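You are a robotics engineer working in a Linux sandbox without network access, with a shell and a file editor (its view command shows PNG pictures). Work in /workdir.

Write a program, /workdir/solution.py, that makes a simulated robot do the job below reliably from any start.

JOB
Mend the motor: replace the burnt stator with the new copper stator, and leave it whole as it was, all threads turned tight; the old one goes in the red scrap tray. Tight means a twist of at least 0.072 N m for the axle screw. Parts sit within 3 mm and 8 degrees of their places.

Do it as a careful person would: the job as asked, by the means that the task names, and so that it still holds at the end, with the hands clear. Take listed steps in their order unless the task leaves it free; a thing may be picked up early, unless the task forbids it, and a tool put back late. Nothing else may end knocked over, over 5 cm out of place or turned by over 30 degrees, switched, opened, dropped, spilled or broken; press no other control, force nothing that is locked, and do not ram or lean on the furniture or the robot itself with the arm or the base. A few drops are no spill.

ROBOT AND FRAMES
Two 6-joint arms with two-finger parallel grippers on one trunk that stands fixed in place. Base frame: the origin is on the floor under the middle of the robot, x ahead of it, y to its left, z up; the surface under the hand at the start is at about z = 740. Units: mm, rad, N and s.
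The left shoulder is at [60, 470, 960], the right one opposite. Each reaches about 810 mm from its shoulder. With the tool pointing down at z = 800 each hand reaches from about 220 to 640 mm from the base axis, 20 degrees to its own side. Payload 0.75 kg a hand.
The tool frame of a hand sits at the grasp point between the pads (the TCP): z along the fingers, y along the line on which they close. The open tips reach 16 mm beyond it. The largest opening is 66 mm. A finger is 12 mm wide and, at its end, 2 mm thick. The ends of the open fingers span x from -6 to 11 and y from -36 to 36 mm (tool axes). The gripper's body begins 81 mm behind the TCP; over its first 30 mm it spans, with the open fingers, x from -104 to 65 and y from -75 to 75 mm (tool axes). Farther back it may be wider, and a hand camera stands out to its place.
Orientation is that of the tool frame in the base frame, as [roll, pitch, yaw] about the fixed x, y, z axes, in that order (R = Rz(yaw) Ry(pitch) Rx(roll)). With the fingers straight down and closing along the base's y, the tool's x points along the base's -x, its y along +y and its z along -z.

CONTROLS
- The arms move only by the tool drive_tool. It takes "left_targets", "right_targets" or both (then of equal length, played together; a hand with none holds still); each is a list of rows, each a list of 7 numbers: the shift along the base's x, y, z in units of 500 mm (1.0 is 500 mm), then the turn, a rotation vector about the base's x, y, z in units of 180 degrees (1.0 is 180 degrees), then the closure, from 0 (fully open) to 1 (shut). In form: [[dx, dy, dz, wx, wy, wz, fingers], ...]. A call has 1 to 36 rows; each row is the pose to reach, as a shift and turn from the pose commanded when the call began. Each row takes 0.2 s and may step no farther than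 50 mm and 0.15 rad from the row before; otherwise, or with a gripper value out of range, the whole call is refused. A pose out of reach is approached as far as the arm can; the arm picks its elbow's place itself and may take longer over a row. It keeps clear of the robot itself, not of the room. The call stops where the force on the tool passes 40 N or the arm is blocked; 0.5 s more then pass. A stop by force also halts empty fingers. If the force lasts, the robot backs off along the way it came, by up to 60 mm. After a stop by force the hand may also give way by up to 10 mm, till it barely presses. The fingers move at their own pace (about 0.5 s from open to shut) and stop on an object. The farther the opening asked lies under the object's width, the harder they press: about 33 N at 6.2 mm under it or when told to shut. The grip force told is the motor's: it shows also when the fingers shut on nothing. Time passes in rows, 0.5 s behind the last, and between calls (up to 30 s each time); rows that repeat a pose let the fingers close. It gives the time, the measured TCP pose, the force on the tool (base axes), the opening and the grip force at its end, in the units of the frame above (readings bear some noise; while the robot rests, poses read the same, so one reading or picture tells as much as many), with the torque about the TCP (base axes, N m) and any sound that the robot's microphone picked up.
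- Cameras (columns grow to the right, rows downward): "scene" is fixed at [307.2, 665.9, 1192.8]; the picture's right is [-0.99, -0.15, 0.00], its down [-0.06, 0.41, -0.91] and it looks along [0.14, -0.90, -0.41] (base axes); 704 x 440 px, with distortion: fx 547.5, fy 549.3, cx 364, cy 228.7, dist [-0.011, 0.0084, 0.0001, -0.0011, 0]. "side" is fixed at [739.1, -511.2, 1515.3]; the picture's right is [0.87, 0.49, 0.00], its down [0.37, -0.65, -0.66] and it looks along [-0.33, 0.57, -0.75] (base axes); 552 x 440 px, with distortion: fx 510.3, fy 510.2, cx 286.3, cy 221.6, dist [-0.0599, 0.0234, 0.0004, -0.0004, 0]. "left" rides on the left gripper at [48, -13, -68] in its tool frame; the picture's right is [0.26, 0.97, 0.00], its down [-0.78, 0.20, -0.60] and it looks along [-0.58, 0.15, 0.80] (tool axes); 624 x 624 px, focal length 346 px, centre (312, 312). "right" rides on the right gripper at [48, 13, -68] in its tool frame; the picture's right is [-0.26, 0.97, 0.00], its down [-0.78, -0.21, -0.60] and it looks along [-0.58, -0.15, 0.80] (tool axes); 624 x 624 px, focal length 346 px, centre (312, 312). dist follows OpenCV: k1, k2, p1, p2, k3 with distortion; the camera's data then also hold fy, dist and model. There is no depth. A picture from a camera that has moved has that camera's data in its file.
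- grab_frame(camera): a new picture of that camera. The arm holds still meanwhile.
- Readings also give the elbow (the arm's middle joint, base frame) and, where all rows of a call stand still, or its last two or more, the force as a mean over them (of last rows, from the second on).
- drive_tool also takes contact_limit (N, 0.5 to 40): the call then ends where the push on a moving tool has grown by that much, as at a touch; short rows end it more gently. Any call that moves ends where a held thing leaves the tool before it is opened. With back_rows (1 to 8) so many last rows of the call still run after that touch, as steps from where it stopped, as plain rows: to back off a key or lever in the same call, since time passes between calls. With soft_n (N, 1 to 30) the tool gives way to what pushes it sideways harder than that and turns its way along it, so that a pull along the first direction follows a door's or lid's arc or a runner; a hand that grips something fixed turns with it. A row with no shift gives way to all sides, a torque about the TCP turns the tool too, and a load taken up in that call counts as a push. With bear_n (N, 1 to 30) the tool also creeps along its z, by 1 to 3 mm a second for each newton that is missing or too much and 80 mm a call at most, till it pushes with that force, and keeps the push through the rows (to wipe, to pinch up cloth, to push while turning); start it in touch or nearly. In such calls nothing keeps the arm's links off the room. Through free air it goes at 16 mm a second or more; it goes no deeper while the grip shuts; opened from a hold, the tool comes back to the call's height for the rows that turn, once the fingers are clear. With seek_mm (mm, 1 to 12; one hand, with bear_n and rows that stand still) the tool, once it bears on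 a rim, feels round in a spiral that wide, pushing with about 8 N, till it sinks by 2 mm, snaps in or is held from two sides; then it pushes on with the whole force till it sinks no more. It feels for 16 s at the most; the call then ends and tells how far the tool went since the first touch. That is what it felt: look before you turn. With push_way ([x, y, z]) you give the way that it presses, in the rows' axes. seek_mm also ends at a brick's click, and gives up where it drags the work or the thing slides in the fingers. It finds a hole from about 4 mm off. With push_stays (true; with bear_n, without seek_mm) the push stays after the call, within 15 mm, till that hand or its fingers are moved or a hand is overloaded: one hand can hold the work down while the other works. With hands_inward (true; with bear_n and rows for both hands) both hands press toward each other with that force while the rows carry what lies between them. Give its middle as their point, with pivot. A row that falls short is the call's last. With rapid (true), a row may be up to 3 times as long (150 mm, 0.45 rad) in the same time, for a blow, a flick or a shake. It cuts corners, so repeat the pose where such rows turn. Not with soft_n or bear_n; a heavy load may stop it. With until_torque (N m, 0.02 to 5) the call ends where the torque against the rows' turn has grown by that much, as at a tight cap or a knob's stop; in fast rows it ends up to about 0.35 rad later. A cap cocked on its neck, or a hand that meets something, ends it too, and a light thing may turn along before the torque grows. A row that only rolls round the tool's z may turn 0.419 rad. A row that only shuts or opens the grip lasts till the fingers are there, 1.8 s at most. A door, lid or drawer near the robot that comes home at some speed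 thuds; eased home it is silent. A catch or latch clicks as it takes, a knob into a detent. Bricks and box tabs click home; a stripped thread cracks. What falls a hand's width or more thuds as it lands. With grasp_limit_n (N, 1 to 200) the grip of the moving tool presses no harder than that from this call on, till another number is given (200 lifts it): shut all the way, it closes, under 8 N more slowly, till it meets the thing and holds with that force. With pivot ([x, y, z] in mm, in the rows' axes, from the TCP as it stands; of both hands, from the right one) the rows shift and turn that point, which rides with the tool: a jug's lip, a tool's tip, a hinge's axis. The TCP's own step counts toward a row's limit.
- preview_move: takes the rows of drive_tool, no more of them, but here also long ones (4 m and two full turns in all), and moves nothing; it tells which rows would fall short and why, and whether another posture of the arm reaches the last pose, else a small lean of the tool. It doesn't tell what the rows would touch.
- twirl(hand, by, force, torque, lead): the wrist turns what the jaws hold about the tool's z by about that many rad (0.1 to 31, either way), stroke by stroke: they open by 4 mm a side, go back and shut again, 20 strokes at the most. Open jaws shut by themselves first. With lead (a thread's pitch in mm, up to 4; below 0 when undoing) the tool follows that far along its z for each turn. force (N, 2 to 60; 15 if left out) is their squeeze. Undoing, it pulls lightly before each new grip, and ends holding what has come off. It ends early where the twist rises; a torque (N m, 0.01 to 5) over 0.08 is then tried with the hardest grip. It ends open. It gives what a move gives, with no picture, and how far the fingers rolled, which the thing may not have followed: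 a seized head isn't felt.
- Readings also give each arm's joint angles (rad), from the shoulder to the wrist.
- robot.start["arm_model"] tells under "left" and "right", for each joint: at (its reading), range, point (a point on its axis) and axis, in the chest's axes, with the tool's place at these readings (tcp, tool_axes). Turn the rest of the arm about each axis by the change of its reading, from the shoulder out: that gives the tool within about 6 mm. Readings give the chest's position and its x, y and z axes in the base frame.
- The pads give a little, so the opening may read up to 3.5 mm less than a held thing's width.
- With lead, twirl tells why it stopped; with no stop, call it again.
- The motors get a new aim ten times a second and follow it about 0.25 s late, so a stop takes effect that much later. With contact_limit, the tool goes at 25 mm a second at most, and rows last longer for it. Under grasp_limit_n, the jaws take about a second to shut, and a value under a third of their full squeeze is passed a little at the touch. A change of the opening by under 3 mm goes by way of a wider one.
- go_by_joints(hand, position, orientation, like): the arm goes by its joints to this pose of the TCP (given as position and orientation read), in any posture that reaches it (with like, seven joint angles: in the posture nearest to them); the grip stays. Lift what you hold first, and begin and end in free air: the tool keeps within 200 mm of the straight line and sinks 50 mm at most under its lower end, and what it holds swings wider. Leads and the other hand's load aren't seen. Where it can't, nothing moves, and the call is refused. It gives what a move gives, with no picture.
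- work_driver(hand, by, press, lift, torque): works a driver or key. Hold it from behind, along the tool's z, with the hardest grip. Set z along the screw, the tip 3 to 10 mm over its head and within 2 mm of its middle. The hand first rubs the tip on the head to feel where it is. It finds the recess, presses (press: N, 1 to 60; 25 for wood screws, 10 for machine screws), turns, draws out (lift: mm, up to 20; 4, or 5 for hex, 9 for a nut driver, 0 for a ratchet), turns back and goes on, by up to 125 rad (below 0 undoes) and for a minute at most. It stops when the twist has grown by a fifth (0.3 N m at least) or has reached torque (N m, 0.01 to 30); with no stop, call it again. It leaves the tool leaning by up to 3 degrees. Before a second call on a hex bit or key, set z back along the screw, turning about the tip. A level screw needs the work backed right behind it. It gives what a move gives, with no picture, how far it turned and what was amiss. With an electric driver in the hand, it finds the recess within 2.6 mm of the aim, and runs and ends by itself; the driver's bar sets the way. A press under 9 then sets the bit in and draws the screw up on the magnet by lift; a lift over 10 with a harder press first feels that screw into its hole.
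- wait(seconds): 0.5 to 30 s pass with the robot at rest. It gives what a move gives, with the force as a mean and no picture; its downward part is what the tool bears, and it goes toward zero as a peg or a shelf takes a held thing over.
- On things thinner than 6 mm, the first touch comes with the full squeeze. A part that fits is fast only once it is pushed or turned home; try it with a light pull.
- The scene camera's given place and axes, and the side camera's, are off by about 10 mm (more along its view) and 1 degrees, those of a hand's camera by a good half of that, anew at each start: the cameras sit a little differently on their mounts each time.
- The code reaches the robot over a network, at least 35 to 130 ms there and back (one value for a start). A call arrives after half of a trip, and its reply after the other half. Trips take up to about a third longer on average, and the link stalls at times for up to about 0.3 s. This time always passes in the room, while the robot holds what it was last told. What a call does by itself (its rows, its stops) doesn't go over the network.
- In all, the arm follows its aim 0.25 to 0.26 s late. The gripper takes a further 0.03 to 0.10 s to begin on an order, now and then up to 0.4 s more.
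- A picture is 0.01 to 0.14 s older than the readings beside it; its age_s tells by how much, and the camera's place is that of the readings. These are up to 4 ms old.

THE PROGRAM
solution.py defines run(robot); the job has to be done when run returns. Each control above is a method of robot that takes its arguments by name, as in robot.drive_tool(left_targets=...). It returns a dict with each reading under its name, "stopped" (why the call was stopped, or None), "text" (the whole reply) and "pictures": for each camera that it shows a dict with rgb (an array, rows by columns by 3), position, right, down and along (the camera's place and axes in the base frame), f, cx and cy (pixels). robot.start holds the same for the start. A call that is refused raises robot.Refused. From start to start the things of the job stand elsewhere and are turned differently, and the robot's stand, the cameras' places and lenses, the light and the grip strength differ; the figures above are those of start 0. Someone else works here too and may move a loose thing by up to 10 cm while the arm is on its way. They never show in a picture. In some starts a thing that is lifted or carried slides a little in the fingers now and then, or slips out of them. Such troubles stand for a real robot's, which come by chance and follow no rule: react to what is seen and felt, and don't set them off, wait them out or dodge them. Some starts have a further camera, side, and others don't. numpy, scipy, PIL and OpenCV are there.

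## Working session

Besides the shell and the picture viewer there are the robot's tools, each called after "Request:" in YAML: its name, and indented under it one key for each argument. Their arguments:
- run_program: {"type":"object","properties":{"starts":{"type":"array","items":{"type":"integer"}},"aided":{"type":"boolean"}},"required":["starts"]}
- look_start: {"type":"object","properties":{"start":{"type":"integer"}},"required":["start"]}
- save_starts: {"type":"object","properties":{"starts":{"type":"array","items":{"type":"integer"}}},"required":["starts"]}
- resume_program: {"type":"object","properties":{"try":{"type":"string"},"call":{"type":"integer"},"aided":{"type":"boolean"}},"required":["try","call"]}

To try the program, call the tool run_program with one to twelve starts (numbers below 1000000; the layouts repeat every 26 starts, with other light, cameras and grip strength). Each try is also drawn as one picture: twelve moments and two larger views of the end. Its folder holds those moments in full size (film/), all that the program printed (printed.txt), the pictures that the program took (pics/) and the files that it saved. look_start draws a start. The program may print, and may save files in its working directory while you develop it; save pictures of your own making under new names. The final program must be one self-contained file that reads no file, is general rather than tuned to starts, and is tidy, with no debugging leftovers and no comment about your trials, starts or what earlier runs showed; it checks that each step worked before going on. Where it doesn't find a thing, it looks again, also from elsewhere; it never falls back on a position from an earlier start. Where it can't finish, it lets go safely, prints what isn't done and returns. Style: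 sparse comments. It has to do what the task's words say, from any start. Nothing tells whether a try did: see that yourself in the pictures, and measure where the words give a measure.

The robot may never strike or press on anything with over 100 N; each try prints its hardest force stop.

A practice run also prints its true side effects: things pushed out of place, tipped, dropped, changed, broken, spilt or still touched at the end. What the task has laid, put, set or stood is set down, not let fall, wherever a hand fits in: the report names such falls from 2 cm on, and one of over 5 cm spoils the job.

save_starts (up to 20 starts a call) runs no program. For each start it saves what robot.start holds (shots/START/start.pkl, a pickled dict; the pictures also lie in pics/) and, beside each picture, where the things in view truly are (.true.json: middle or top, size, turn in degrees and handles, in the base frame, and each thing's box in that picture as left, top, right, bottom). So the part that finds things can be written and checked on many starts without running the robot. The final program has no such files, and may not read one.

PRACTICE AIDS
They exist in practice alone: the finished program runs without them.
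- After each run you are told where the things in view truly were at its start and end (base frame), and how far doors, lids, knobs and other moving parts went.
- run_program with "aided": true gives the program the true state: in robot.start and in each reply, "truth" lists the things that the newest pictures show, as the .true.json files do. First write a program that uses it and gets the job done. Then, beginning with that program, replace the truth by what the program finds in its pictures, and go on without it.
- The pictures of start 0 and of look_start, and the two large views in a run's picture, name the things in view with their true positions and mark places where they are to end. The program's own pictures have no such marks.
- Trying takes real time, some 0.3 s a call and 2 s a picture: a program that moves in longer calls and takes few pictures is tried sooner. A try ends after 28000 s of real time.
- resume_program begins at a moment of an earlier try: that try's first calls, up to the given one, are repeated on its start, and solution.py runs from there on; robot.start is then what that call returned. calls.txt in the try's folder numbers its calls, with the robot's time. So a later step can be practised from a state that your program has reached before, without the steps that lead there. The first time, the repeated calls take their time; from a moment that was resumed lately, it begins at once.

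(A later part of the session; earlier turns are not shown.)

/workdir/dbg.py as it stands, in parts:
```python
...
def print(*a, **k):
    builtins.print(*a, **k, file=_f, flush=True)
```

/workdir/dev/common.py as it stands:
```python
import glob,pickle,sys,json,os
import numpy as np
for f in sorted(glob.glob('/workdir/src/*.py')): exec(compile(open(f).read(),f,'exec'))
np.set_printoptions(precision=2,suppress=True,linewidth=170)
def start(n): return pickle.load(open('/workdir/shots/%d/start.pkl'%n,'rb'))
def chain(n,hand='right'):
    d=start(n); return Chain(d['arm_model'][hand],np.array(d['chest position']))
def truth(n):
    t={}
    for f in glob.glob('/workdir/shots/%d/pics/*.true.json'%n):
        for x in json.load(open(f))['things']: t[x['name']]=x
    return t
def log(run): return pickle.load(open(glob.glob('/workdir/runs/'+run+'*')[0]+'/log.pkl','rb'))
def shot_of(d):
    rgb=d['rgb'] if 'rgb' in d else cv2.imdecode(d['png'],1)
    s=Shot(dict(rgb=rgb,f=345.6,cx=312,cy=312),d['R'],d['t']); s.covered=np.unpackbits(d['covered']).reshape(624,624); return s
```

```bash
cd /workdir; cat e12.py; echo ------; cat e17.py; echo -----; cat e18.py; echo ----; cat e19.py; echo ---; cat e20.py; cat mont.py; cat dev/r1.py
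```

```text
def run(robot):
    try: main(robot)
    finally: finish()
def main(robot):
    robot, a, l, S = load(robot, '/workdir/runs/013_start1/state_bearing.pkl')
    c = S.t + [.4, -.2, -.8]
    def snap(tag):
        s = a.look(); keep(s, tag, p=a.p, Rt=a.R, w=a.width, mt=S.t, mR=S.R, truth=robot.truth); print('snap', tag, a.p - c, 'w', a.width, 'F', a.reading('contact_force'))
    off = vec(3, 0, 0)
    for name, spot, z0, z, w, clear, held in (('ball bearing', [-91.36, 45.08], 7.8, 59.8, 36, 23, [3.18, -.7]), ('rotor bell', [-37.45, 99.85], 19.3, 55.65, 66, 12, [3.26, -.9])):
        a.grip(w); a.move(c + [*spot, 130], DOWN); a.land(c + [*spot, z0 + 45], DOWN, side=2, height=3); snap(name + ' above')
        a.land(c + [*spot, z0], DOWN, side=.6); snap(name + ' at'); a.grip(0); snap(name + ' grip'); d = a.p - c - [*spot, z0]
        a.move(c + [*spot, 130], DOWN); a.move(c + [*held, 130], DOWN); snap(name + ' up'); robot.show(name)
        p = c + [*held, z] + d
        if name == 'rotor bell':
            a.land(p + [0, 0, 40], DOWN, side=1, height=2)
            save(robot, 'bellover', a, l, S, p)
        a.land(p + [0, 0, clear], DOWN); snap(name + ' over'); robot.show(name, 'axle screw', 'brass cup washer')
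        a.move(p - [0, 0, 4], DOWN, step=2.5); print('down', a.p - p); snap(name + ' in'); a.grip(w); a.shift([0, 0, 40], step=15); snap(name + ' left');  robot.show(name, 'axle screw', 'brass cup washer')
        a.move(c + [0, 0, 130], DOWN)
    save(robot, 'built', a, l, S)
------
def run(robot):
    try: main(robot)
    finally: finish()
def main(robot):
    robot, a, l, S = load(robot, '/workdir/runs/020_start1/state_driver.pkl')
    c = S.t + [.4, -.2, -.8]
    def snap(tag):
        s = a.look(); keep(s, tag, p=a.p, Rt=a.R, w=a.width, mt=S.t, mR=S.R, truth=robot.truth); print('snap', tag, a.p, a.width, a.reading('contact_force'))
    top, col = vec(388.94, -323.53, 893.9), vec(387.22, -324.91, 821.07); ax = unit(top - col)
    R = rot(between(UP, ax)) @ facing(np.radians(-23))
    g = col + ax * (838 - col[2])
    a.grip(46); a.land(g + ax * 90, R, side=1.5, height=3); snap('above'); a.move(g + ax * 12, R, step=15); a.land(g, R, side=.8); snap('at')
    a.grip(0); snap('grip'); g1, R1 = a.pose; robot.show('yellow screwdriver')
    a.move(g1 + ax * 35, R1, step=8); a.move(g1 + ax * 95, R1, step=15); snap('up'); robot.show('yellow screwdriver', 'screwdriver holder')
    L = 838 - 744.7
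    a.move(c + [-40, -90, 185], DOWN); snap('free')
    a.land(c + [0, 0, 71 + 7 + L], DOWN); snap('over'); robot.show('yellow screwdriver', 'axle screw')
    save(robot, 'over', a, l, S, g1, R1, ax)
-----
def run(robot):
    try: main(robot)
    finally: finish()
def main(robot):
    robot, a, l, S, g1, R1, ax = load(robot, '/workdir/runs/021_start1/state_over.pkl')
    c = S.t + [.4, -.2, -.8]; L = 838 - 744.7
    def snap(tag):
        s = a.look(); keep(s, tag, p=a.p, Rt=a.R, w=a.width, mt=S.t, mR=S.R, truth=robot.truth); print('snap', tag, a.p - c, np.degrees(between(a.R[:, 2], -UP)), 'j6 %.2f' % a.q[5], a.width, a.reading('contact_force'), a.reading('torque'))
    for T in (.08, .12, .16, .22, .3, .45):
        t0 = a.state['t']; r = a.note(robot.work_driver(hand='right', by=4, press=10, lift=4, torque=T)); print('T', T, '%.0fs' % (r['t'] - t0), {k: v for k, v in r.items() if not k.startswith(('left', 'right', 'chest', 'text', 'truth', 'pictures'))})
        snap('T%.2f' % T); robot.show('axle screw', 'yellow screwdriver')
        a.aim = a.q + a.sag; a.shift([0, 0, 16], step=6); a.jump(c + [0, 0, 71 + 25 + L], DOWN); a.land(c + [0, 0, 71 + 6 + L], DOWN, side=.8); snap('over')
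----
def run(robot):
    try: main(robot)
    finally: finish()
def main(robot):
    robot, a, l, S, g1, R1, ax = load(robot, '/workdir/runs/021_start1/state_over.pkl')
    c = S.t + [.4, -.2, -.8]; L = 838 - 744.7
    def snap(tag):
        s = a.look(); keep(s, tag, p=a.p, Rt=a.R, w=a.width, mt=S.t, mR=S.R, truth=robot.truth); print('snap', tag, a.p - c, np.degrees(between(a.R[:, 2], -UP)), 'j6 %.2f' % a.q[5], a.width, a.reading('contact_force'), a.reading('torque'))
    def still(n=4):
        T = []
        for i in range(n): a.note(robot.wait(seconds=.5)); T.append(a.reading('torque')[2])
        return '%.3f +-%.3f lag %.1f' % (np.mean(T), np.std(T), 1000 * (a.aim[5] - a.q[5]))
    a.shift([0, 0, 10]); a.roll(-2.8); R = a.R; R = rot(between(R[:, 2], -UP)) @ R; snap('rolled')
    p = c + [0, 0, 71 + L]
    a.land(p + [0, 0, 3], R, side=.4); snap('over'); robot.show('yellow screwdriver')
    a.move(p - [0, 0, 3], R, step=2); snap('touch'); q = a.joints_for(p - [0, 0, 2 + 10], R); a.play([q + a.sag]); snap('press')
    j0 = a.aim[5]
    for d in np.arange(1, 50) * .11:
        r = a.roll(j0 + d); t = robot.thing('axle screw'); u = robot.thing('yellow screwdriver')
        print('  %.0f' % np.degrees(d), still(), a.p - p, a.reading('contact_force')[2], a.width, 'screw', t['yaw'], 'driver', u['yaw'], u['tilt'], robot.thing('brass cup washer')['yaw'])
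        if r['stopped']: break
    snap('end')
---
def run(robot):
    try: main(robot)
    finally: finish()
def main(robot):
    state = {k: v for k, v in robot.start.items() if k.startswith(('left_', 'right_')) or k == 't'}
    robot, a, l, S = load(robot, '/workdir/runs/020_start1/state_driver.pkl'); a.state.update(state); a.aim = a.q + a.sag; a.closure = 1 - a.width / 66
    c = S.t + [.4, -.2, -.8]; L = 838 - 744.7
    def snap(tag):
        s = a.look(); keep(s, tag, p=a.p, Rt=a.R, w=a.width, mt=S.t, mR=S.R, truth=robot.truth); print('snap', tag, a.p - c, np.degrees(between(a.R[:, 2], -UP)), 'j6 %.2f' % a.q[5], a.width, a.reading('contact_force'), a.reading('torque'))
    def still(n=3):
        T = []
        for i in range(n): a.note(robot.wait(seconds=.5)); T.append(a.reading('torque')[2])
        return '%.3f +-%.3f lag %.1f' % (np.mean(T), np.std(T), 1000 * (a.aim[5] - a.q[5]))
    a.grip(30); a.shift([0, 0, 30]); a.jump(c + [0, 0, 200], a.R); a.grip(46, grasp_limit_n=200)
    top, col = vec(388.94, -323.53, 893.9), vec(387.22, -324.91, 821.07); ax = unit(top - col)
    R = rot(between(UP, ax)) @ facing(np.radians(-23)); g = col + ax * (838 - col[2])
    a.roll(.7); a.move(g + ax * 110, R); a.land(g + ax * 90, R, side=1.5, height=3); a.move(g + ax * 12, R, step=15); a.land(g, R, side=.8)
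    a.grip(0); g1, R1 = a.pose; a.move(g1 + ax * 35, R1, step=8); a.move(g1 + ax * 100, R1, step=15)
    a.move(c + [0, 0, 71 + 22 + L], DOWN); a.roll(-1); R = a.R; R = rot(between(R[:, 2], -UP)) @ R
    p = c + [0, 0, 71 + L]
    a.land(p + [0, 0, 3], R, side=.4); snap('over'); robot.show('yellow screwdriver', 'axle screw')
    a.move(p - [0, 0, 3], R, step=2); q = a.joints_for(p - [0, 0, 2 + 10], R); a.play([q + a.sag]); snap('press')
    j0 = a.aim[5]; y0 = robot.thing('axle screw')['yaw']
    for d in np.arange(1, 50) * .05:
        r = a.roll(j0 + d); t = robot.thing('axle screw'); u = robot.thing('yellow screwdriver')
        if t['yaw'] == y0 and abs(a.aim[5] - a.q[5]) < .01: continue
        print('  %.0f' % np.degrees(d), still(), a.p - p, a.width, 'screw', t['yaw'], 'driver', u['yaw'], u['tilt'], robot.thing('brass cup washer')['yaw'])
        if r['stopped'] or wrap(y0 - t['yaw'], 360) > 25: break
    j0 = a.aim[5]; y0 = t['yaw']; print('back')
    for d in np.arange(1, 30) * -.08:
        r = a.roll(j0 + d); t = robot.thing('axle screw'); u = robot.thing('yellow screwdriver')
        print('  %.0f' % np.degrees(d), still(2), a.p - p, a.width, 'screw', t['yaw'], 'driver', u['yaw'], u['tilt'], robot.thing('brass cup washer')['yaw'])
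        if r['stopped'] or wrap(t['yaw'] - y0, 360) > 55: break
import sys
from PIL import Image
# usage: mont.py cols scale files[:x0,y0,x1,y1]
cols=int(sys.argv[1]); sc=float(sys.argv[2]); ims=[]
for a in sys.argv[3:]:
    f,*c=a.split(':'); im=Image.open(f).convert('RGB')
    if c: im=im.crop(tuple(map(int,c[0].split(','))))
    ims.append(im.resize((int(im.width*sc),int(im.height*sc)),Image.BICUBIC))
w=max(i.width for i in ims);h=max(i.height for i in ims)
W=Image.new('RGB',(w*cols,h*((len(ims)+cols-1)//cols)))
for k,i in enumerate(ims): W.paste(i,((k%cols)*w,(k//cols)*h))
W.save('/workdir/m.png')
exec(open('/workdir/dev/common.py').read())
def ortho(s,c,z,half,n=440):
    g=np.linspace(-half,half,n);X,Y=np.meshgrid(g,-g);P=np.stack([X+c[0],Y+c[1],0*X+z],-1)
    im=(255*(np.clip(sample(s.image,s.project(P)),0,255)/255)**.6).astype(np.uint8);return im
def rings(im,half,rs,n=440):
    for r in rs:
        for a in np.arange(0,360,15): cv2.circle(im,(int(n/2+r/half*n/2*np.cos(np.radians(a))),int(n/2+r/half*n/2*np.sin(np.radians(a)))),1,(0,255,0),-1)
    return im
L=log('013');c=vec(473.68,-155.15,748.71)
for i,d in enumerate(L): print(i,d['tag'],d['p']-c)
ims=[rings(ortho(shot_of(L[5]),c,c[2]+58,28),28,(24,15.5)),rings(ortho(shot_of(L[10]),c,c[2]+53,14),14,(10.5,8.5,6.5)),rings(ortho(shot_of(L[15]),c,c[2]+42,26),26,(20,7.5)),
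 rings(ortho(shot_of(L[15]),c,c[2]+61,7),7,(4,2.2)),rings(ortho(shot_of(L[15]),c,c[2]+25,30),30,(24.5,))]
L2=log('020');s=shot_of(L2[7]);p=s.drop(vec(234,45),756);print(p);ims.append(rings(ortho(s,p,756,26),26,(20,7.5)))
cv2.imwrite('m.png',np.vstack([np.hstack(ims[:3]),np.hstack(ims[3:])])[...,::-1])
```

View /workdir/start0/pics/000_scene.png

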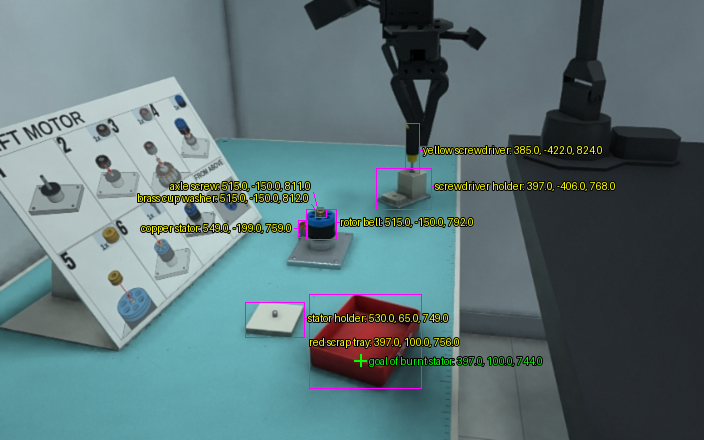

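View /workdir/start0/pics/000_right.png

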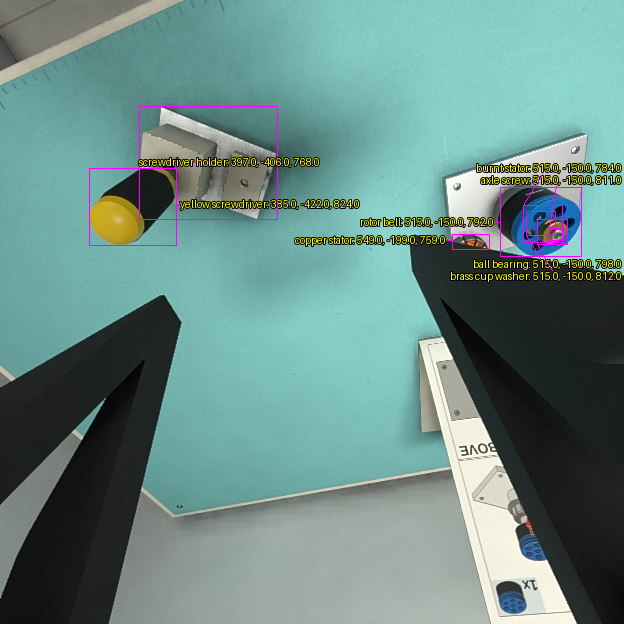

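```bash
cd /workdir; ls shots/1/pics runs/013_start1 runs/013_start1/pics | head -70; python3 mont.py 2 2.2 shots/0/pics/000_scene.png:0,60,280,360 shots/6/pics/000_scene.png:0,60,280,360 shots/8/pics/000_scene.png:0,60,280,360 shots/17/pics/000_scene.png:0,60,280,360
```

```text
runs/013_start1:
calls.txt
film
film.png
hist.pkl
log.pkl
out.txt
pics
printed.txt
solution.py
state_bearing.pkl
state_bell.pkl

runs/013_start1/pics:
099_right.json
099_right.png
104_right.json
104_right.png
106_right.json
106_right.png
108_right.json
108_right.png
115_right.json
115_right.png
120_right.json
120_right.png
122_right.json
122_right.png
128_right.json
128_right.png
135_right.json
135_right.png
142_right.json
142_right.png
145_right.json
145_right.png
148_right.json
148_right.png
154_right.json
154_right.png
161_right.json
161_right.png
166_right.json
166_right.png
169_right.json
169_right.png
171_right.json
171_right.png
177_right.json
177_right.png

shots/1/pics:
000_left.json
000_left.png
000_left.true.json
000_right.json
000_right.png
000_right.true.json
000_scene.json
000_scene.png
000_scene.true.json
000_side.json
000_side.png
000_side.true.json
```

View /workdir/m.png

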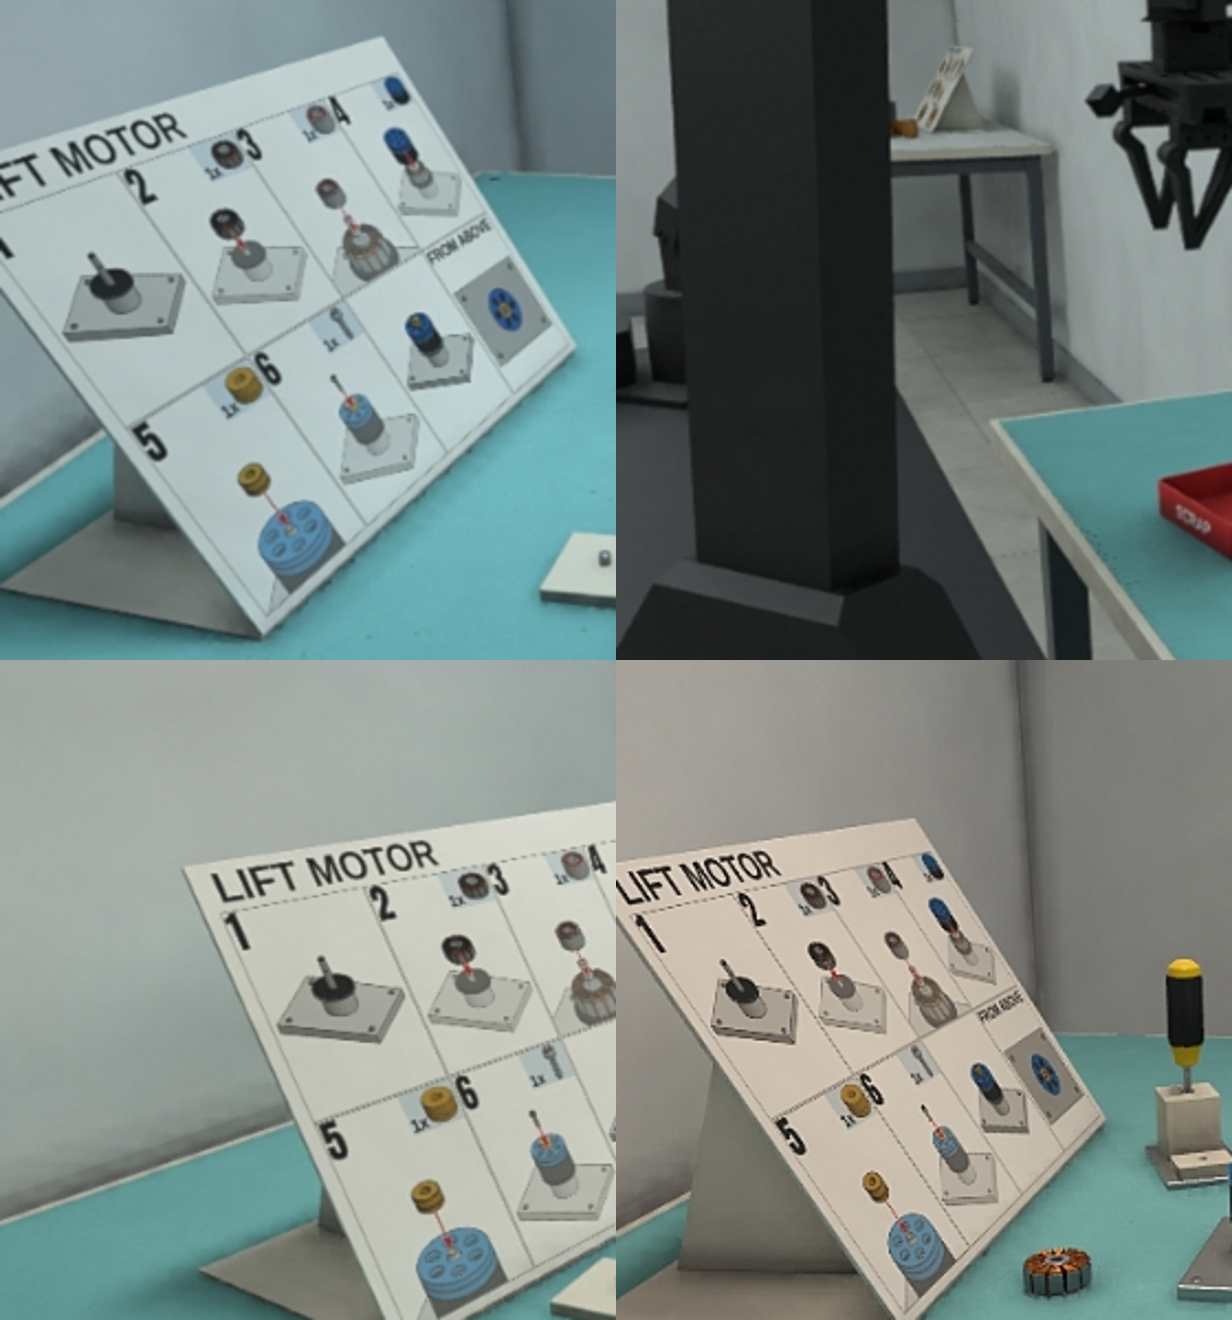

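```bash
cd /workdir; python3 dev/sheet.py 013 4 0.8 130,130,500,500 0:16 >/dev/null; cp m.png m1.png; python3 dev/r1.py
```

```text
0 screw [ -1.8   -2.86 115.36]
1 screw2 [ -0.96  -1.1  105.92]
2 screw3 [-0.46 -1.36 89.01]
3 screw4 [-0.06 -1.95 88.22]
4 rotor bell above [ 2.53  0.6  85.87]
5 rotor bell at [ 3.17 -0.64 56.13]
6 rotor bell grip [ 3.26 -1.03 55.65]
7 rotor bell up [  0.26  -2.88 105.64]
8 rotor bell parked [-37.33  97.45  59.96]
9 ball bearing above [ 2.86 -0.12 91.48]
10 ball bearing at [ 2.78 -0.08 60.11]
11 ball bearing grip [ 3.18 -0.7  59.79]
12 ball bearing up [  2.    -1.58 113.79]
13 ball bearing parked [-90.98  44.51  51.59]
14 burnt stator above [ 2.76  0.13 74.88]
15 burnt stator at [ 3.    0.3  45.32]
16 burnt stator grip [ 3.29 -0.9  43.42]
17 burnt stator up [ 1.98 -2.09 93.39]
[ 363.08 -192.09  756.  ]
```

View /workdir/m1.png

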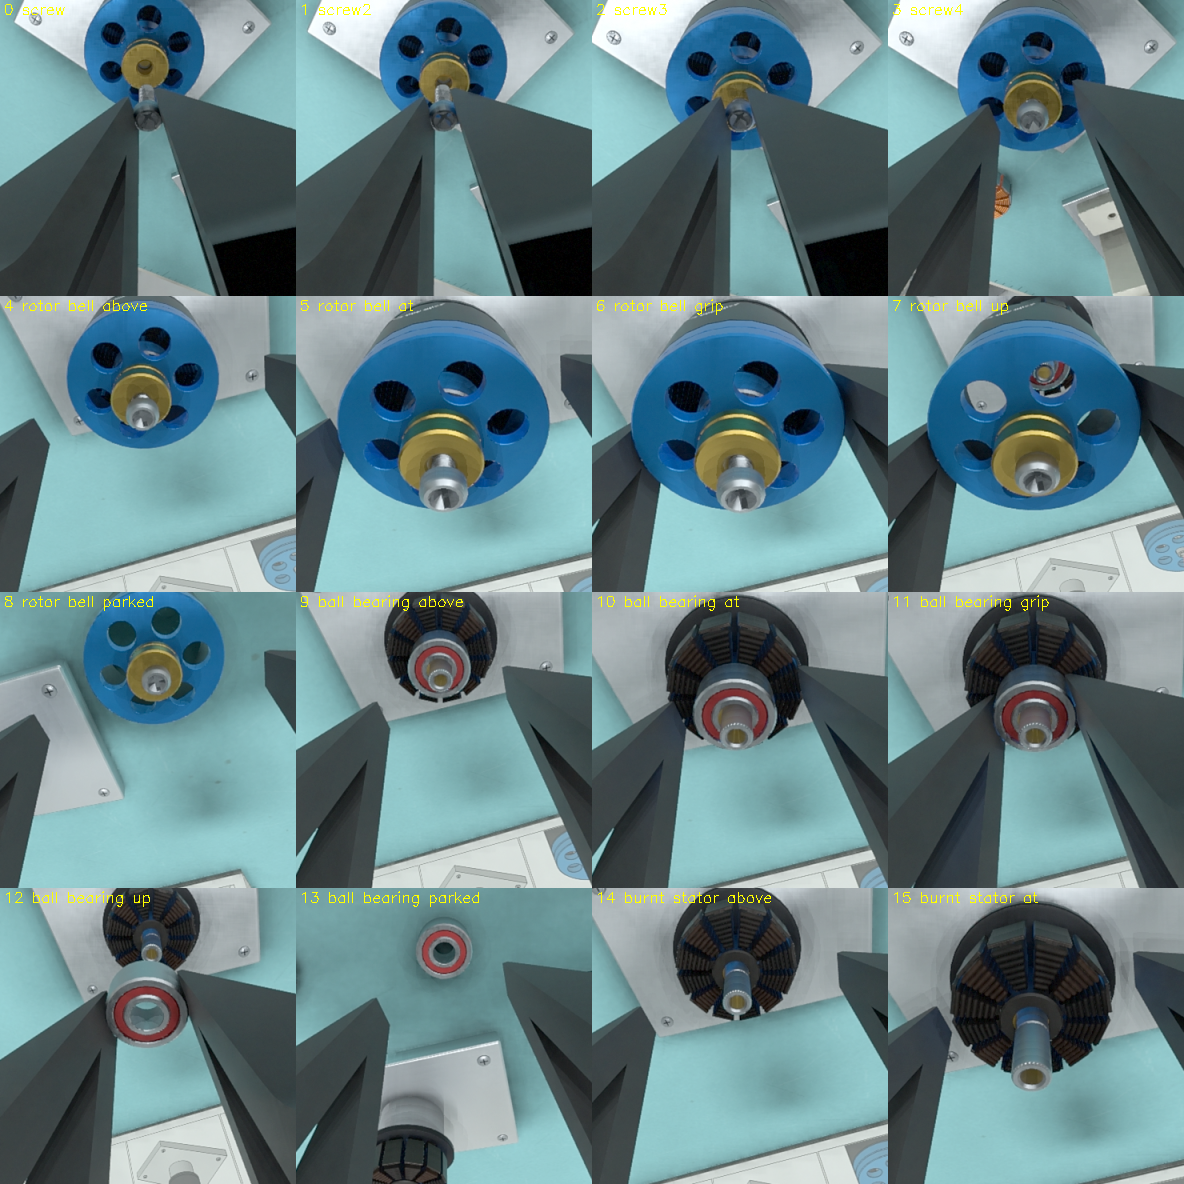

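View /workdir/m.png

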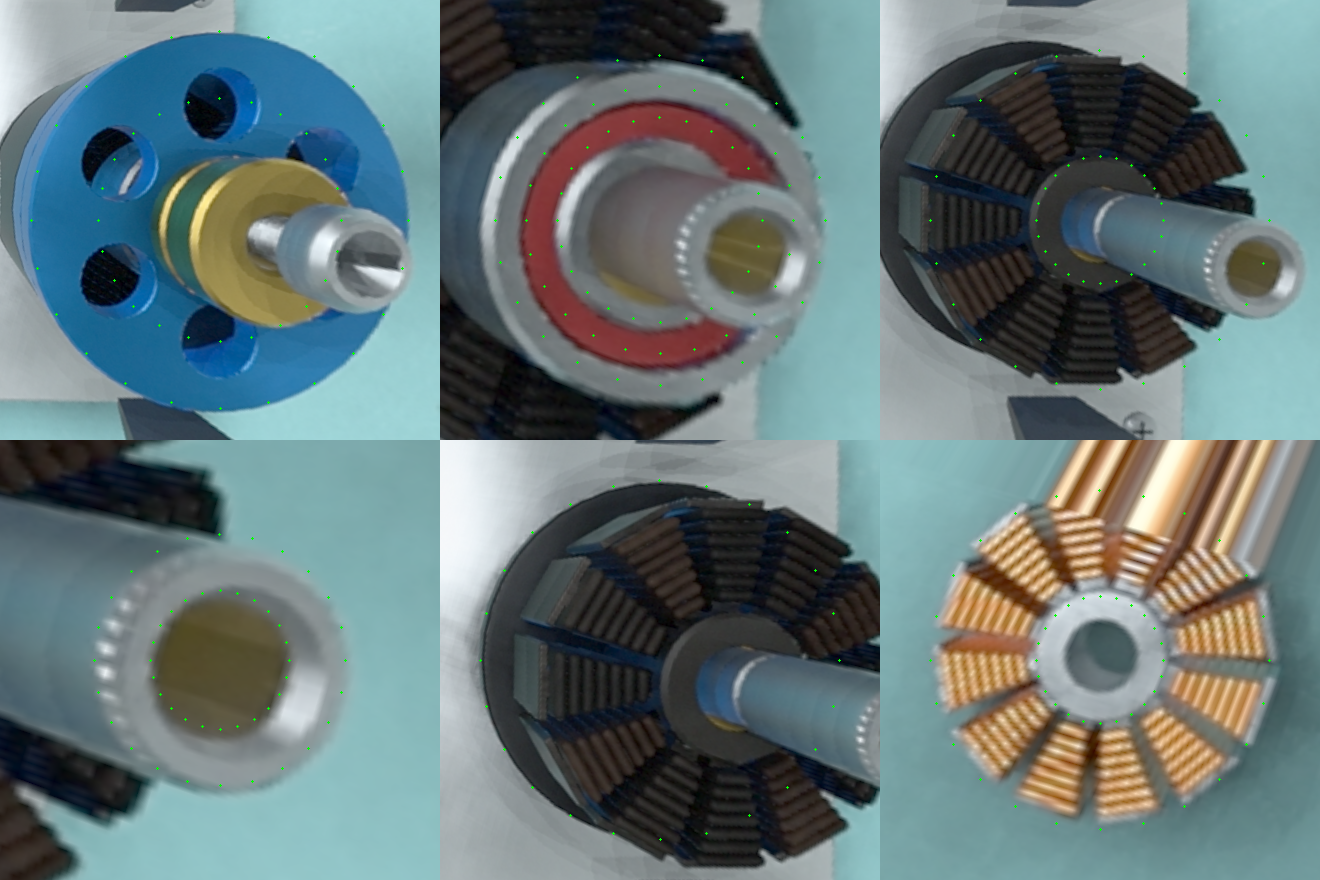

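```bash
cd /workdir; cat > dev/c1.py <<'EOF'
exec(open('/workdir/dev/common.py').read())
rows={}
ims=[]
for n in range(26):
    d=start(n)
    for cam in ('right','left'):
        rgb=d['pictures'][cam]['rgb'][...,:3]; hsv=cv2.cvtColor(rgb,cv2.COLOR_RGB2HSV_FULL).astype(float); hsv[...,0]*=360/256
        m=(hsv[...,0]>140)&(hsv[...,0]<200)&(hsv[...,1]>40)&(hsv[...,2]>60); m[330:]=0
        teal=np.median(rgb[m],0); h=np.percentile(hsv[m],[2,50,98],axis=0).T
        print(n,cam,teal,'H',h[0].round(),'S',h[1].round(),'V',h[2].round())
    ims.append(cv2.resize(d['pictures']['left']['rgb'][:420,:,:3],None,fx=.36,fy=.36,interpolation=cv2.INTER_AREA))
while len(ims)%6: ims.append(ims[0]*0)
cv2.imwrite('m.png',np.vstack([np.hstack(ims[i:i+6]) for i in range(0,len(ims),6)])[...,::-1])
EOF
python3 dev/c1.py
```

```text
0 right [117. 180. 174.] H [173. 174. 176.] S [83. 89. 94.] V [115. 180. 214.]
0 left [112. 159. 149.] H [165. 167. 170.] S [63. 75. 81.] V [ 79. 159. 186.]
1 right [ 73. 122. 125.] H [181. 183. 184.] S [101. 106. 109.] V [ 87. 125. 140.]
1 left [ 87. 143. 143.] H [179. 180. 181.] S [ 90.  99. 103.] V [ 90. 143. 162.]
2 right [ 98. 154. 153.] H [177. 179. 180.] S [86. 93. 98.] V [103. 154. 182.]
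2 left [104. 163. 163.] H [179. 180. 181.] S [80. 92. 97.] V [105. 163. 193.]
3 right [ 83. 134. 133.] H [177. 179. 181.] S [ 89.  97. 101.] V [100. 134. 163.]
3 left [ 86. 135. 132.] H [174. 176. 179.] S [80. 92. 97.] V [ 81. 135. 161.]
4 right [ 93. 152. 153.] H [179. 181. 183.] S [ 92. 100. 103.] V [120. 153. 169.]
4 left [105. 166. 164.] H [176. 179. 180.] S [79. 93. 96.] V [111. 166. 178.]
5 right [ 92. 139. 131.] H [167. 170. 172.] S [75. 86. 89.] V [ 82. 139. 155.]
5 left [ 91. 145. 144.] H [176. 179. 180.] S [76. 95. 99.] V [ 93. 145. 175.]
6 right [ 88. 143. 141.] H [176. 177. 179.] S [ 92.  98. 101.] V [121. 143. 154.]
6 left [ 90. 141. 138.] H [174. 176. 177.] S [82. 93. 96.] V [ 89. 141. 151.]
7 right [ 87. 140. 144.] H [183. 184. 186.] S [ 95. 101. 104.] V [116. 144. 173.]
7 left [ 83. 131. 132.] H [180. 181. 184.] S [85. 94. 97.] V [ 78. 132. 143.]
8 right [116. 174. 171.] H [174. 176. 179.] S [77. 85. 91.] V [111. 174. 200.]
8 left [104. 162. 159.] H [174. 177. 179.] S [82. 90. 97.] V [ 96. 162. 189.]
9 right [ 85. 134. 126.] H [169. 170. 173.] S [82. 92. 96.] V [ 92. 134. 162.]
9 left [ 91. 142. 138.] H [173. 176. 177.] S [78. 91. 96.] V [ 88. 142. 169.]
10 right [ 83. 132. 133.] H [179. 181. 183.] S [ 88.  97. 101.] V [ 99. 133. 150.]
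10 left [104. 160. 161.] H [179. 181. 183.] S [81. 89. 92.] V [ 96. 161. 181.]
11 right [ 93. 164. 178.] H [190. 190. 194.] S [ 78. 122. 125.] V [104. 178. 203.]
11 left [ 97. 151. 152.] H [180. 181. 183.] S [79. 92. 95.] V [ 95. 152. 168.]
12 right [ 82. 131. 132.] H [179. 181. 183.] S [ 88.  97. 101.] V [ 96. 132. 152.]
12 left [ 88. 142. 145.] H [181. 183. 184.] S [ 87. 100. 104.] V [ 89. 145. 166.]
13 right [ 89. 133. 128.] H [172. 174. 176.] S [79. 85. 91.] V [ 92. 133. 149.]
13 left [107. 161. 155.] H [170. 173. 174.] S [76. 85. 91.] V [ 97. 161. 179.]
14 right [ 67. 110. 115.] H [184. 187. 188.] S [ 96. 106. 110.] V [ 84. 115. 135.]
14 left [ 71. 112. 115.] H [183. 184. 187.] S [ 85.  98. 102.] V [ 76. 115. 132.]
15 right [ 87. 137. 137.] H [177. 180. 181.] S [87. 92. 96.] V [101. 137. 151.]
15 left [ 93. 148. 150.] H [180. 181. 183.] S [87. 96. 99.] V [ 98. 150. 166.]
16 right [ 91. 142. 137.] H [172. 174. 176.] S [86. 92. 96.] V [112. 142. 159.]
16 left [ 88. 144. 143.] H [176. 179. 180.] S [ 82.  98. 102.] V [ 77. 144. 162.]
17 right [ 99. 154. 151.] H [174. 176. 179.] S [83. 91. 94.] V [117. 154. 183.]
17 left [ 96. 149. 147.] H [176. 179. 180.] S [82. 91. 95.] V [103. 149. 173.]
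18 right [ 83. 133. 140.] H [186. 187. 188.] S [ 89. 103. 107.] V [ 98. 140. 156.]
18 left [ 81. 133. 142.] H [187. 188. 191.] S [ 96. 109. 113.] V [ 78. 142. 152.]
19 right [ 73. 116. 119.] H [183. 184. 186.] S [ 92.  99. 104.] V [ 85. 119. 146.]
19 left [ 88. 137. 140.] H [181. 183. 186.] S [84. 94. 99.] V [ 91. 140. 159.]
20 right [ 84. 133. 133.] H [177. 180. 181.] S [87. 93. 97.] V [ 86. 134. 161.]
20 left [ 79. 121. 118.] H [172. 174. 177.] S [80. 87. 93.] V [ 72. 121. 152.]
21 right [ 65. 105. 106.] H [179. 181. 183.] S [ 93.  99. 103.] V [ 75. 106. 123.]
21 left [ 79. 125. 125.] H [177. 180. 183.] S [80. 93. 96.] V [ 78. 125. 137.]
22 right [ 69. 116. 128.] H [190. 191. 194.] S [113. 118. 121.] V [ 87. 128. 156.]
22 left [ 72. 126. 141.] H [191. 193. 198.] S [ 42. 126. 130.] V [ 76. 141. 161.]
23 right [ 89. 146. 150.] H [183. 184. 187.] S [ 89. 103. 108.] V [ 83. 150. 176.]
23 left [ 85. 141. 148.] H [184. 187. 188.] S [ 94. 108. 113.] V [ 75. 148. 176.]
24 right [ 81. 135. 143.] H [186. 187. 190.] S [ 99. 110. 113.] V [ 84. 143. 165.]
24 left [ 71. 116. 122.] H [184. 186. 188.] S [ 95. 107. 111.] V [ 75. 122. 143.]
25 right [ 93. 142. 146.] H [183. 184. 186.] S [82. 93. 98.] V [109. 146. 164.]
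25 left [102. 156. 157.] H [180. 181. 183.] S [76. 89. 93.] V [120. 157. 172.]
```

View /workdir/m.png

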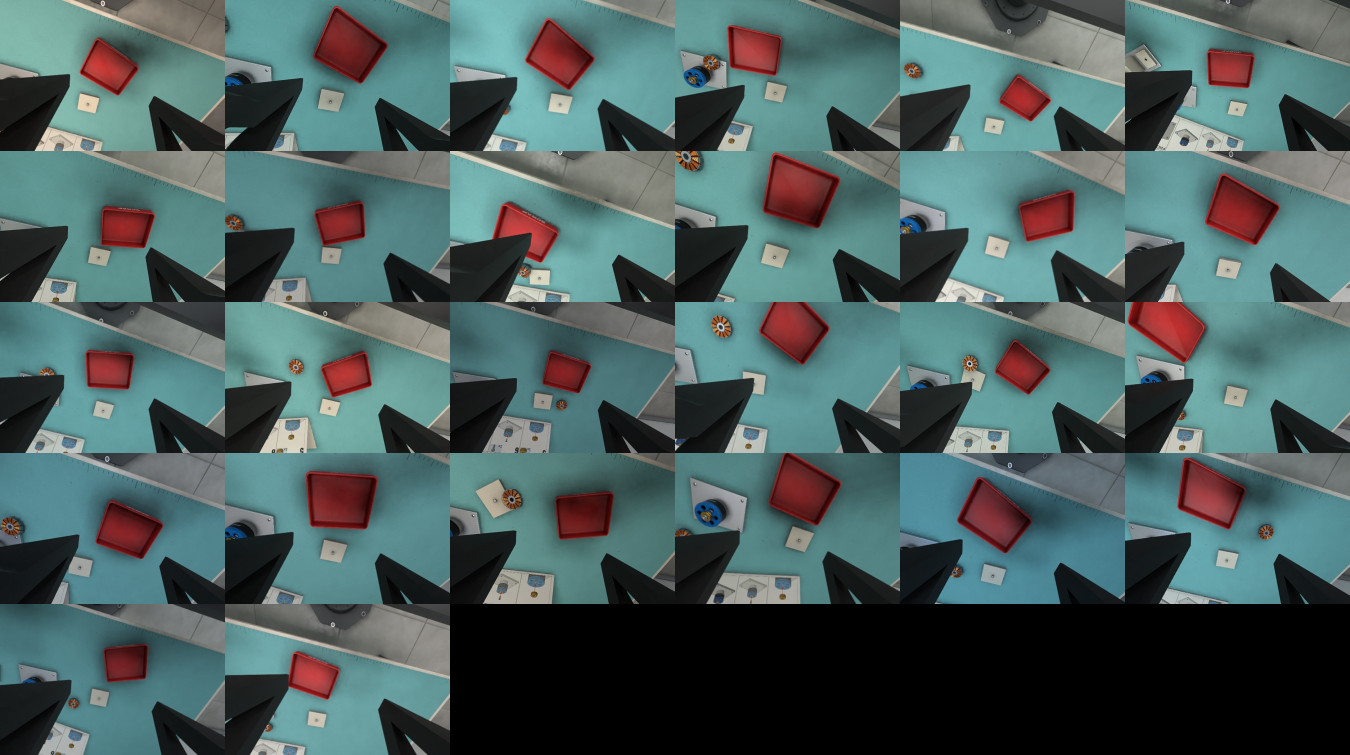

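```bash
cd /workdir; df -h . | tail -1; du -sh runs; grep -n grab runs/013_start1/calls.txt | head -5; grep -n SAVED runs/013_start1/out.txt; cat runs/013_start1/printed.txt | tail -5; cat > dev/c2.py <<'EOF'
exec(open('/workdir/dev/common.py').read())
for n in range(26):
    d=start(n); t=truth(n)
    print(n, d['left_position'], d['right_position'], d['right_orientation'][2], t.get('yellow screwdriver',{}).get('centre'))
print(truth(1)['red scrap tray']); print(truth(1)['stator holder']); print(truth(1)['screwdriver holder']); print(truth(1)['motor leaflet']); print(truth(1)['copper stator'])
c=chain(1); print(c.limits, c.points, c.axes)
EOF
python3 dev/c2.py
```

```text
/dev/vda        252G  1.9G   80G   3% /
330M	runs
4:4 5.0 s grab_frame
6:6 6.7 s grab_frame
8:8 9.3 s grab_frame
10:10 11.6 s grab_frame
16:16 20.0 s grab_frame
34:SAVED bell call 113
56:SAVED bearing call 136
           ~~~~~~~~~~~~^^
Refused: row 3 steps farther than a row can; nothing moved
0 [341.1, 89.9, 1029.9] [400.6, -322.9, 1010.4] -3.14 [385.0, -422.0, 824.0]
1 [349.9, 32.3, 977.7] [459.3, -327.9, 1002.4] 3.141 [381.0, -322.0, 824.0]
2 [328.8, 126.8, 999.3] [325.8, -135.6, 1003.0] -3.138 [415.0, -273.0, 824.0]
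3 [284.2, 50.8, 1060.6] [379.8, -335.1, 1071.4] -3.14 [366.0, -374.0, 824.0]
4 [287.4, 10.4, 1040.7] [388.0, -343.5, 1025.5] -3.138 [495.0, -416.0, 824.0]
5 [285.0, 45.8, 1065.2] [367.0, -198.3, 1025.9] -3.138 [440.0, -221.0, 824.0]
6 [338.9, 96.9, 1008.9] [352.8, -223.3, 1050.2] -3.138 [605.0, -389.0, 824.0]
7 [286.4, 31.0, 1049.3] [407.6, -349.9, 1069.9] -3.14 [532.0, -371.0, 824.0]
8 [350.9, 21.6, 977.4] [382.0, -305.7, 1025.8] -3.14 [576.0, -375.0, 824.0]
9 [338.8, 96.5, 978.2] [343.0, -238.0, 1063.0] -3.14 [461.0, -319.0, 824.0]
10 [332.1, 119.1, 1026.4] [299.2, -187.8, 1103.3] -3.138 [370.0, -292.0, 824.0]
11 [350.4, 28.8, 977.8] [358.3, -213.8, 1037.4] -3.135 [435.0, -307.0, 824.0]
12 [277.3, 77.8, 1062.1] [304.2, -179.7, 1080.9] -3.139 [558.0, -278.0, 824.0]
13 [275.8, 85.5, 1060.9] [376.6, -178.7, 979.6] -3.136 [340.0, -339.0, 824.0]
14 [269.7, 104.4, 1079.2] [325.9, -134.5, 1027.9] -3.138 [392.0, -376.0, 824.0]
15 [355.2, 219.7, 1034.4] [335.2, -108.0, 978.8] -3.134 [546.0, -246.0, 824.0]
16 [286.8, 27.9, 1056.7] [377.5, -317.0, 1069.2] -3.138 [531.0, -433.0, 824.0]
17 [344.3, 75.7, 1026.0] [374.9, -272.2, 1075.3] -3.138 [573.0, -308.0, 824.0]
18 [345.0, 67.4, 978.3] [329.7, -257.1, 1090.5] -3.14 [414.0, -449.0, 824.0]
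19 [340.7, 91.6, 978.7] [360.8, -210.0, 1045.7] -3.138 [480.0, -301.0, 824.0]
20 [347.3, 56.9, 1015.6] [422.2, -390.6, 1021.1] -3.14 [517.0, -445.0, 824.0]
21 [341.0, 88.9, 1008.7] [355.4, -219.9, 1065.1] -3.138 [410.0, -349.0, 824.0]
22 [344.3, 74.7, 978.4] [436.0, -304.9, 1038.8] 3.142 [541.0, -361.0, 824.0]
23 [338.3, 99.9, 1012.5] [333.5, -114.1, 1050.8] -3.138 [571.0, -368.0, 824.0]
24 [309.2, 171.9, 1104.6] [271.7, -96.3, 1054.4] -3.138 [453.0, -246.0, 824.0]
25 [286.2, 35.7, 1062.4] [332.4, -301.9, 1080.2] -3.138 [405.0, -469.0, 824.0]
{'name': 'red scrap tray', 'centre': [340.0, 75.0, 756.0], 'size': [130.0, 100.0, 32.0], 'yaw': -105.0, 'tilt': 0, 'foot_top_z': [740.0, 772.0], 'box': [245, 16, 453, 233]}
{'name': 'stator holder', 'centre': [480.0, 65.0, 749.0], 'size': [64.0, 64.0, 18.0], 'yaw': -90.0, 'tilt': 0, 'foot_top_z': [740.0, 758.0], 'box': [257, 244, 331, 311]}
{'name': 'screwdriver holder', 'centre': [389.0, -303.0, 768.0], 'size': [100.0, 64.0, 56.0], 'yaw': -113.0, 'tilt': 0, 'foot_top_z': [740.0, 796.0]}
{'name': 'motor leaflet', 'centre': [764.0, -214.0, 873.0], 'size': [420.0, 193.0, 265.0], 'yaw': -79.0, 'tilt': 0, 'foot_top_z': [740.0, 1005.0], 'box': [0, 367, 211, 624]}
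{'name': 'copper stator', 'centre': [356.0, -189.0, 749.0], 'size': [40.0, 40.0, 17.0], 'yaw': 160.0, 'tilt': 0, 'foot_top_z': [740.0, 757.0], 'box': [0, 46, 11, 91]}
[[-3.05  3.05]
 [-1.82  1.22]
 [ 0.03  3.11]
 [-3.05  3.05]
 [-1.83  2.2 ]
 [-3.05  3.05]] [[  60.1 -469.9  911.9]
 [  60.1 -469.9  960. ]
 [ 181.3 -426.8 1237.5]
 [ 368.4 -360.3 1213.8]
 [ 462.  -327.  1202. ]
 [ 460.7 -327.4 1097.3]] [[ 0.    0.    1.  ]
 [-0.34  0.94  0.  ]
 [-0.34  0.94  0.  ]
 [ 0.94  0.33 -0.12]
 [-0.33  0.94  0.  ]
 [-0.01 -0.   -1.  ]]
```

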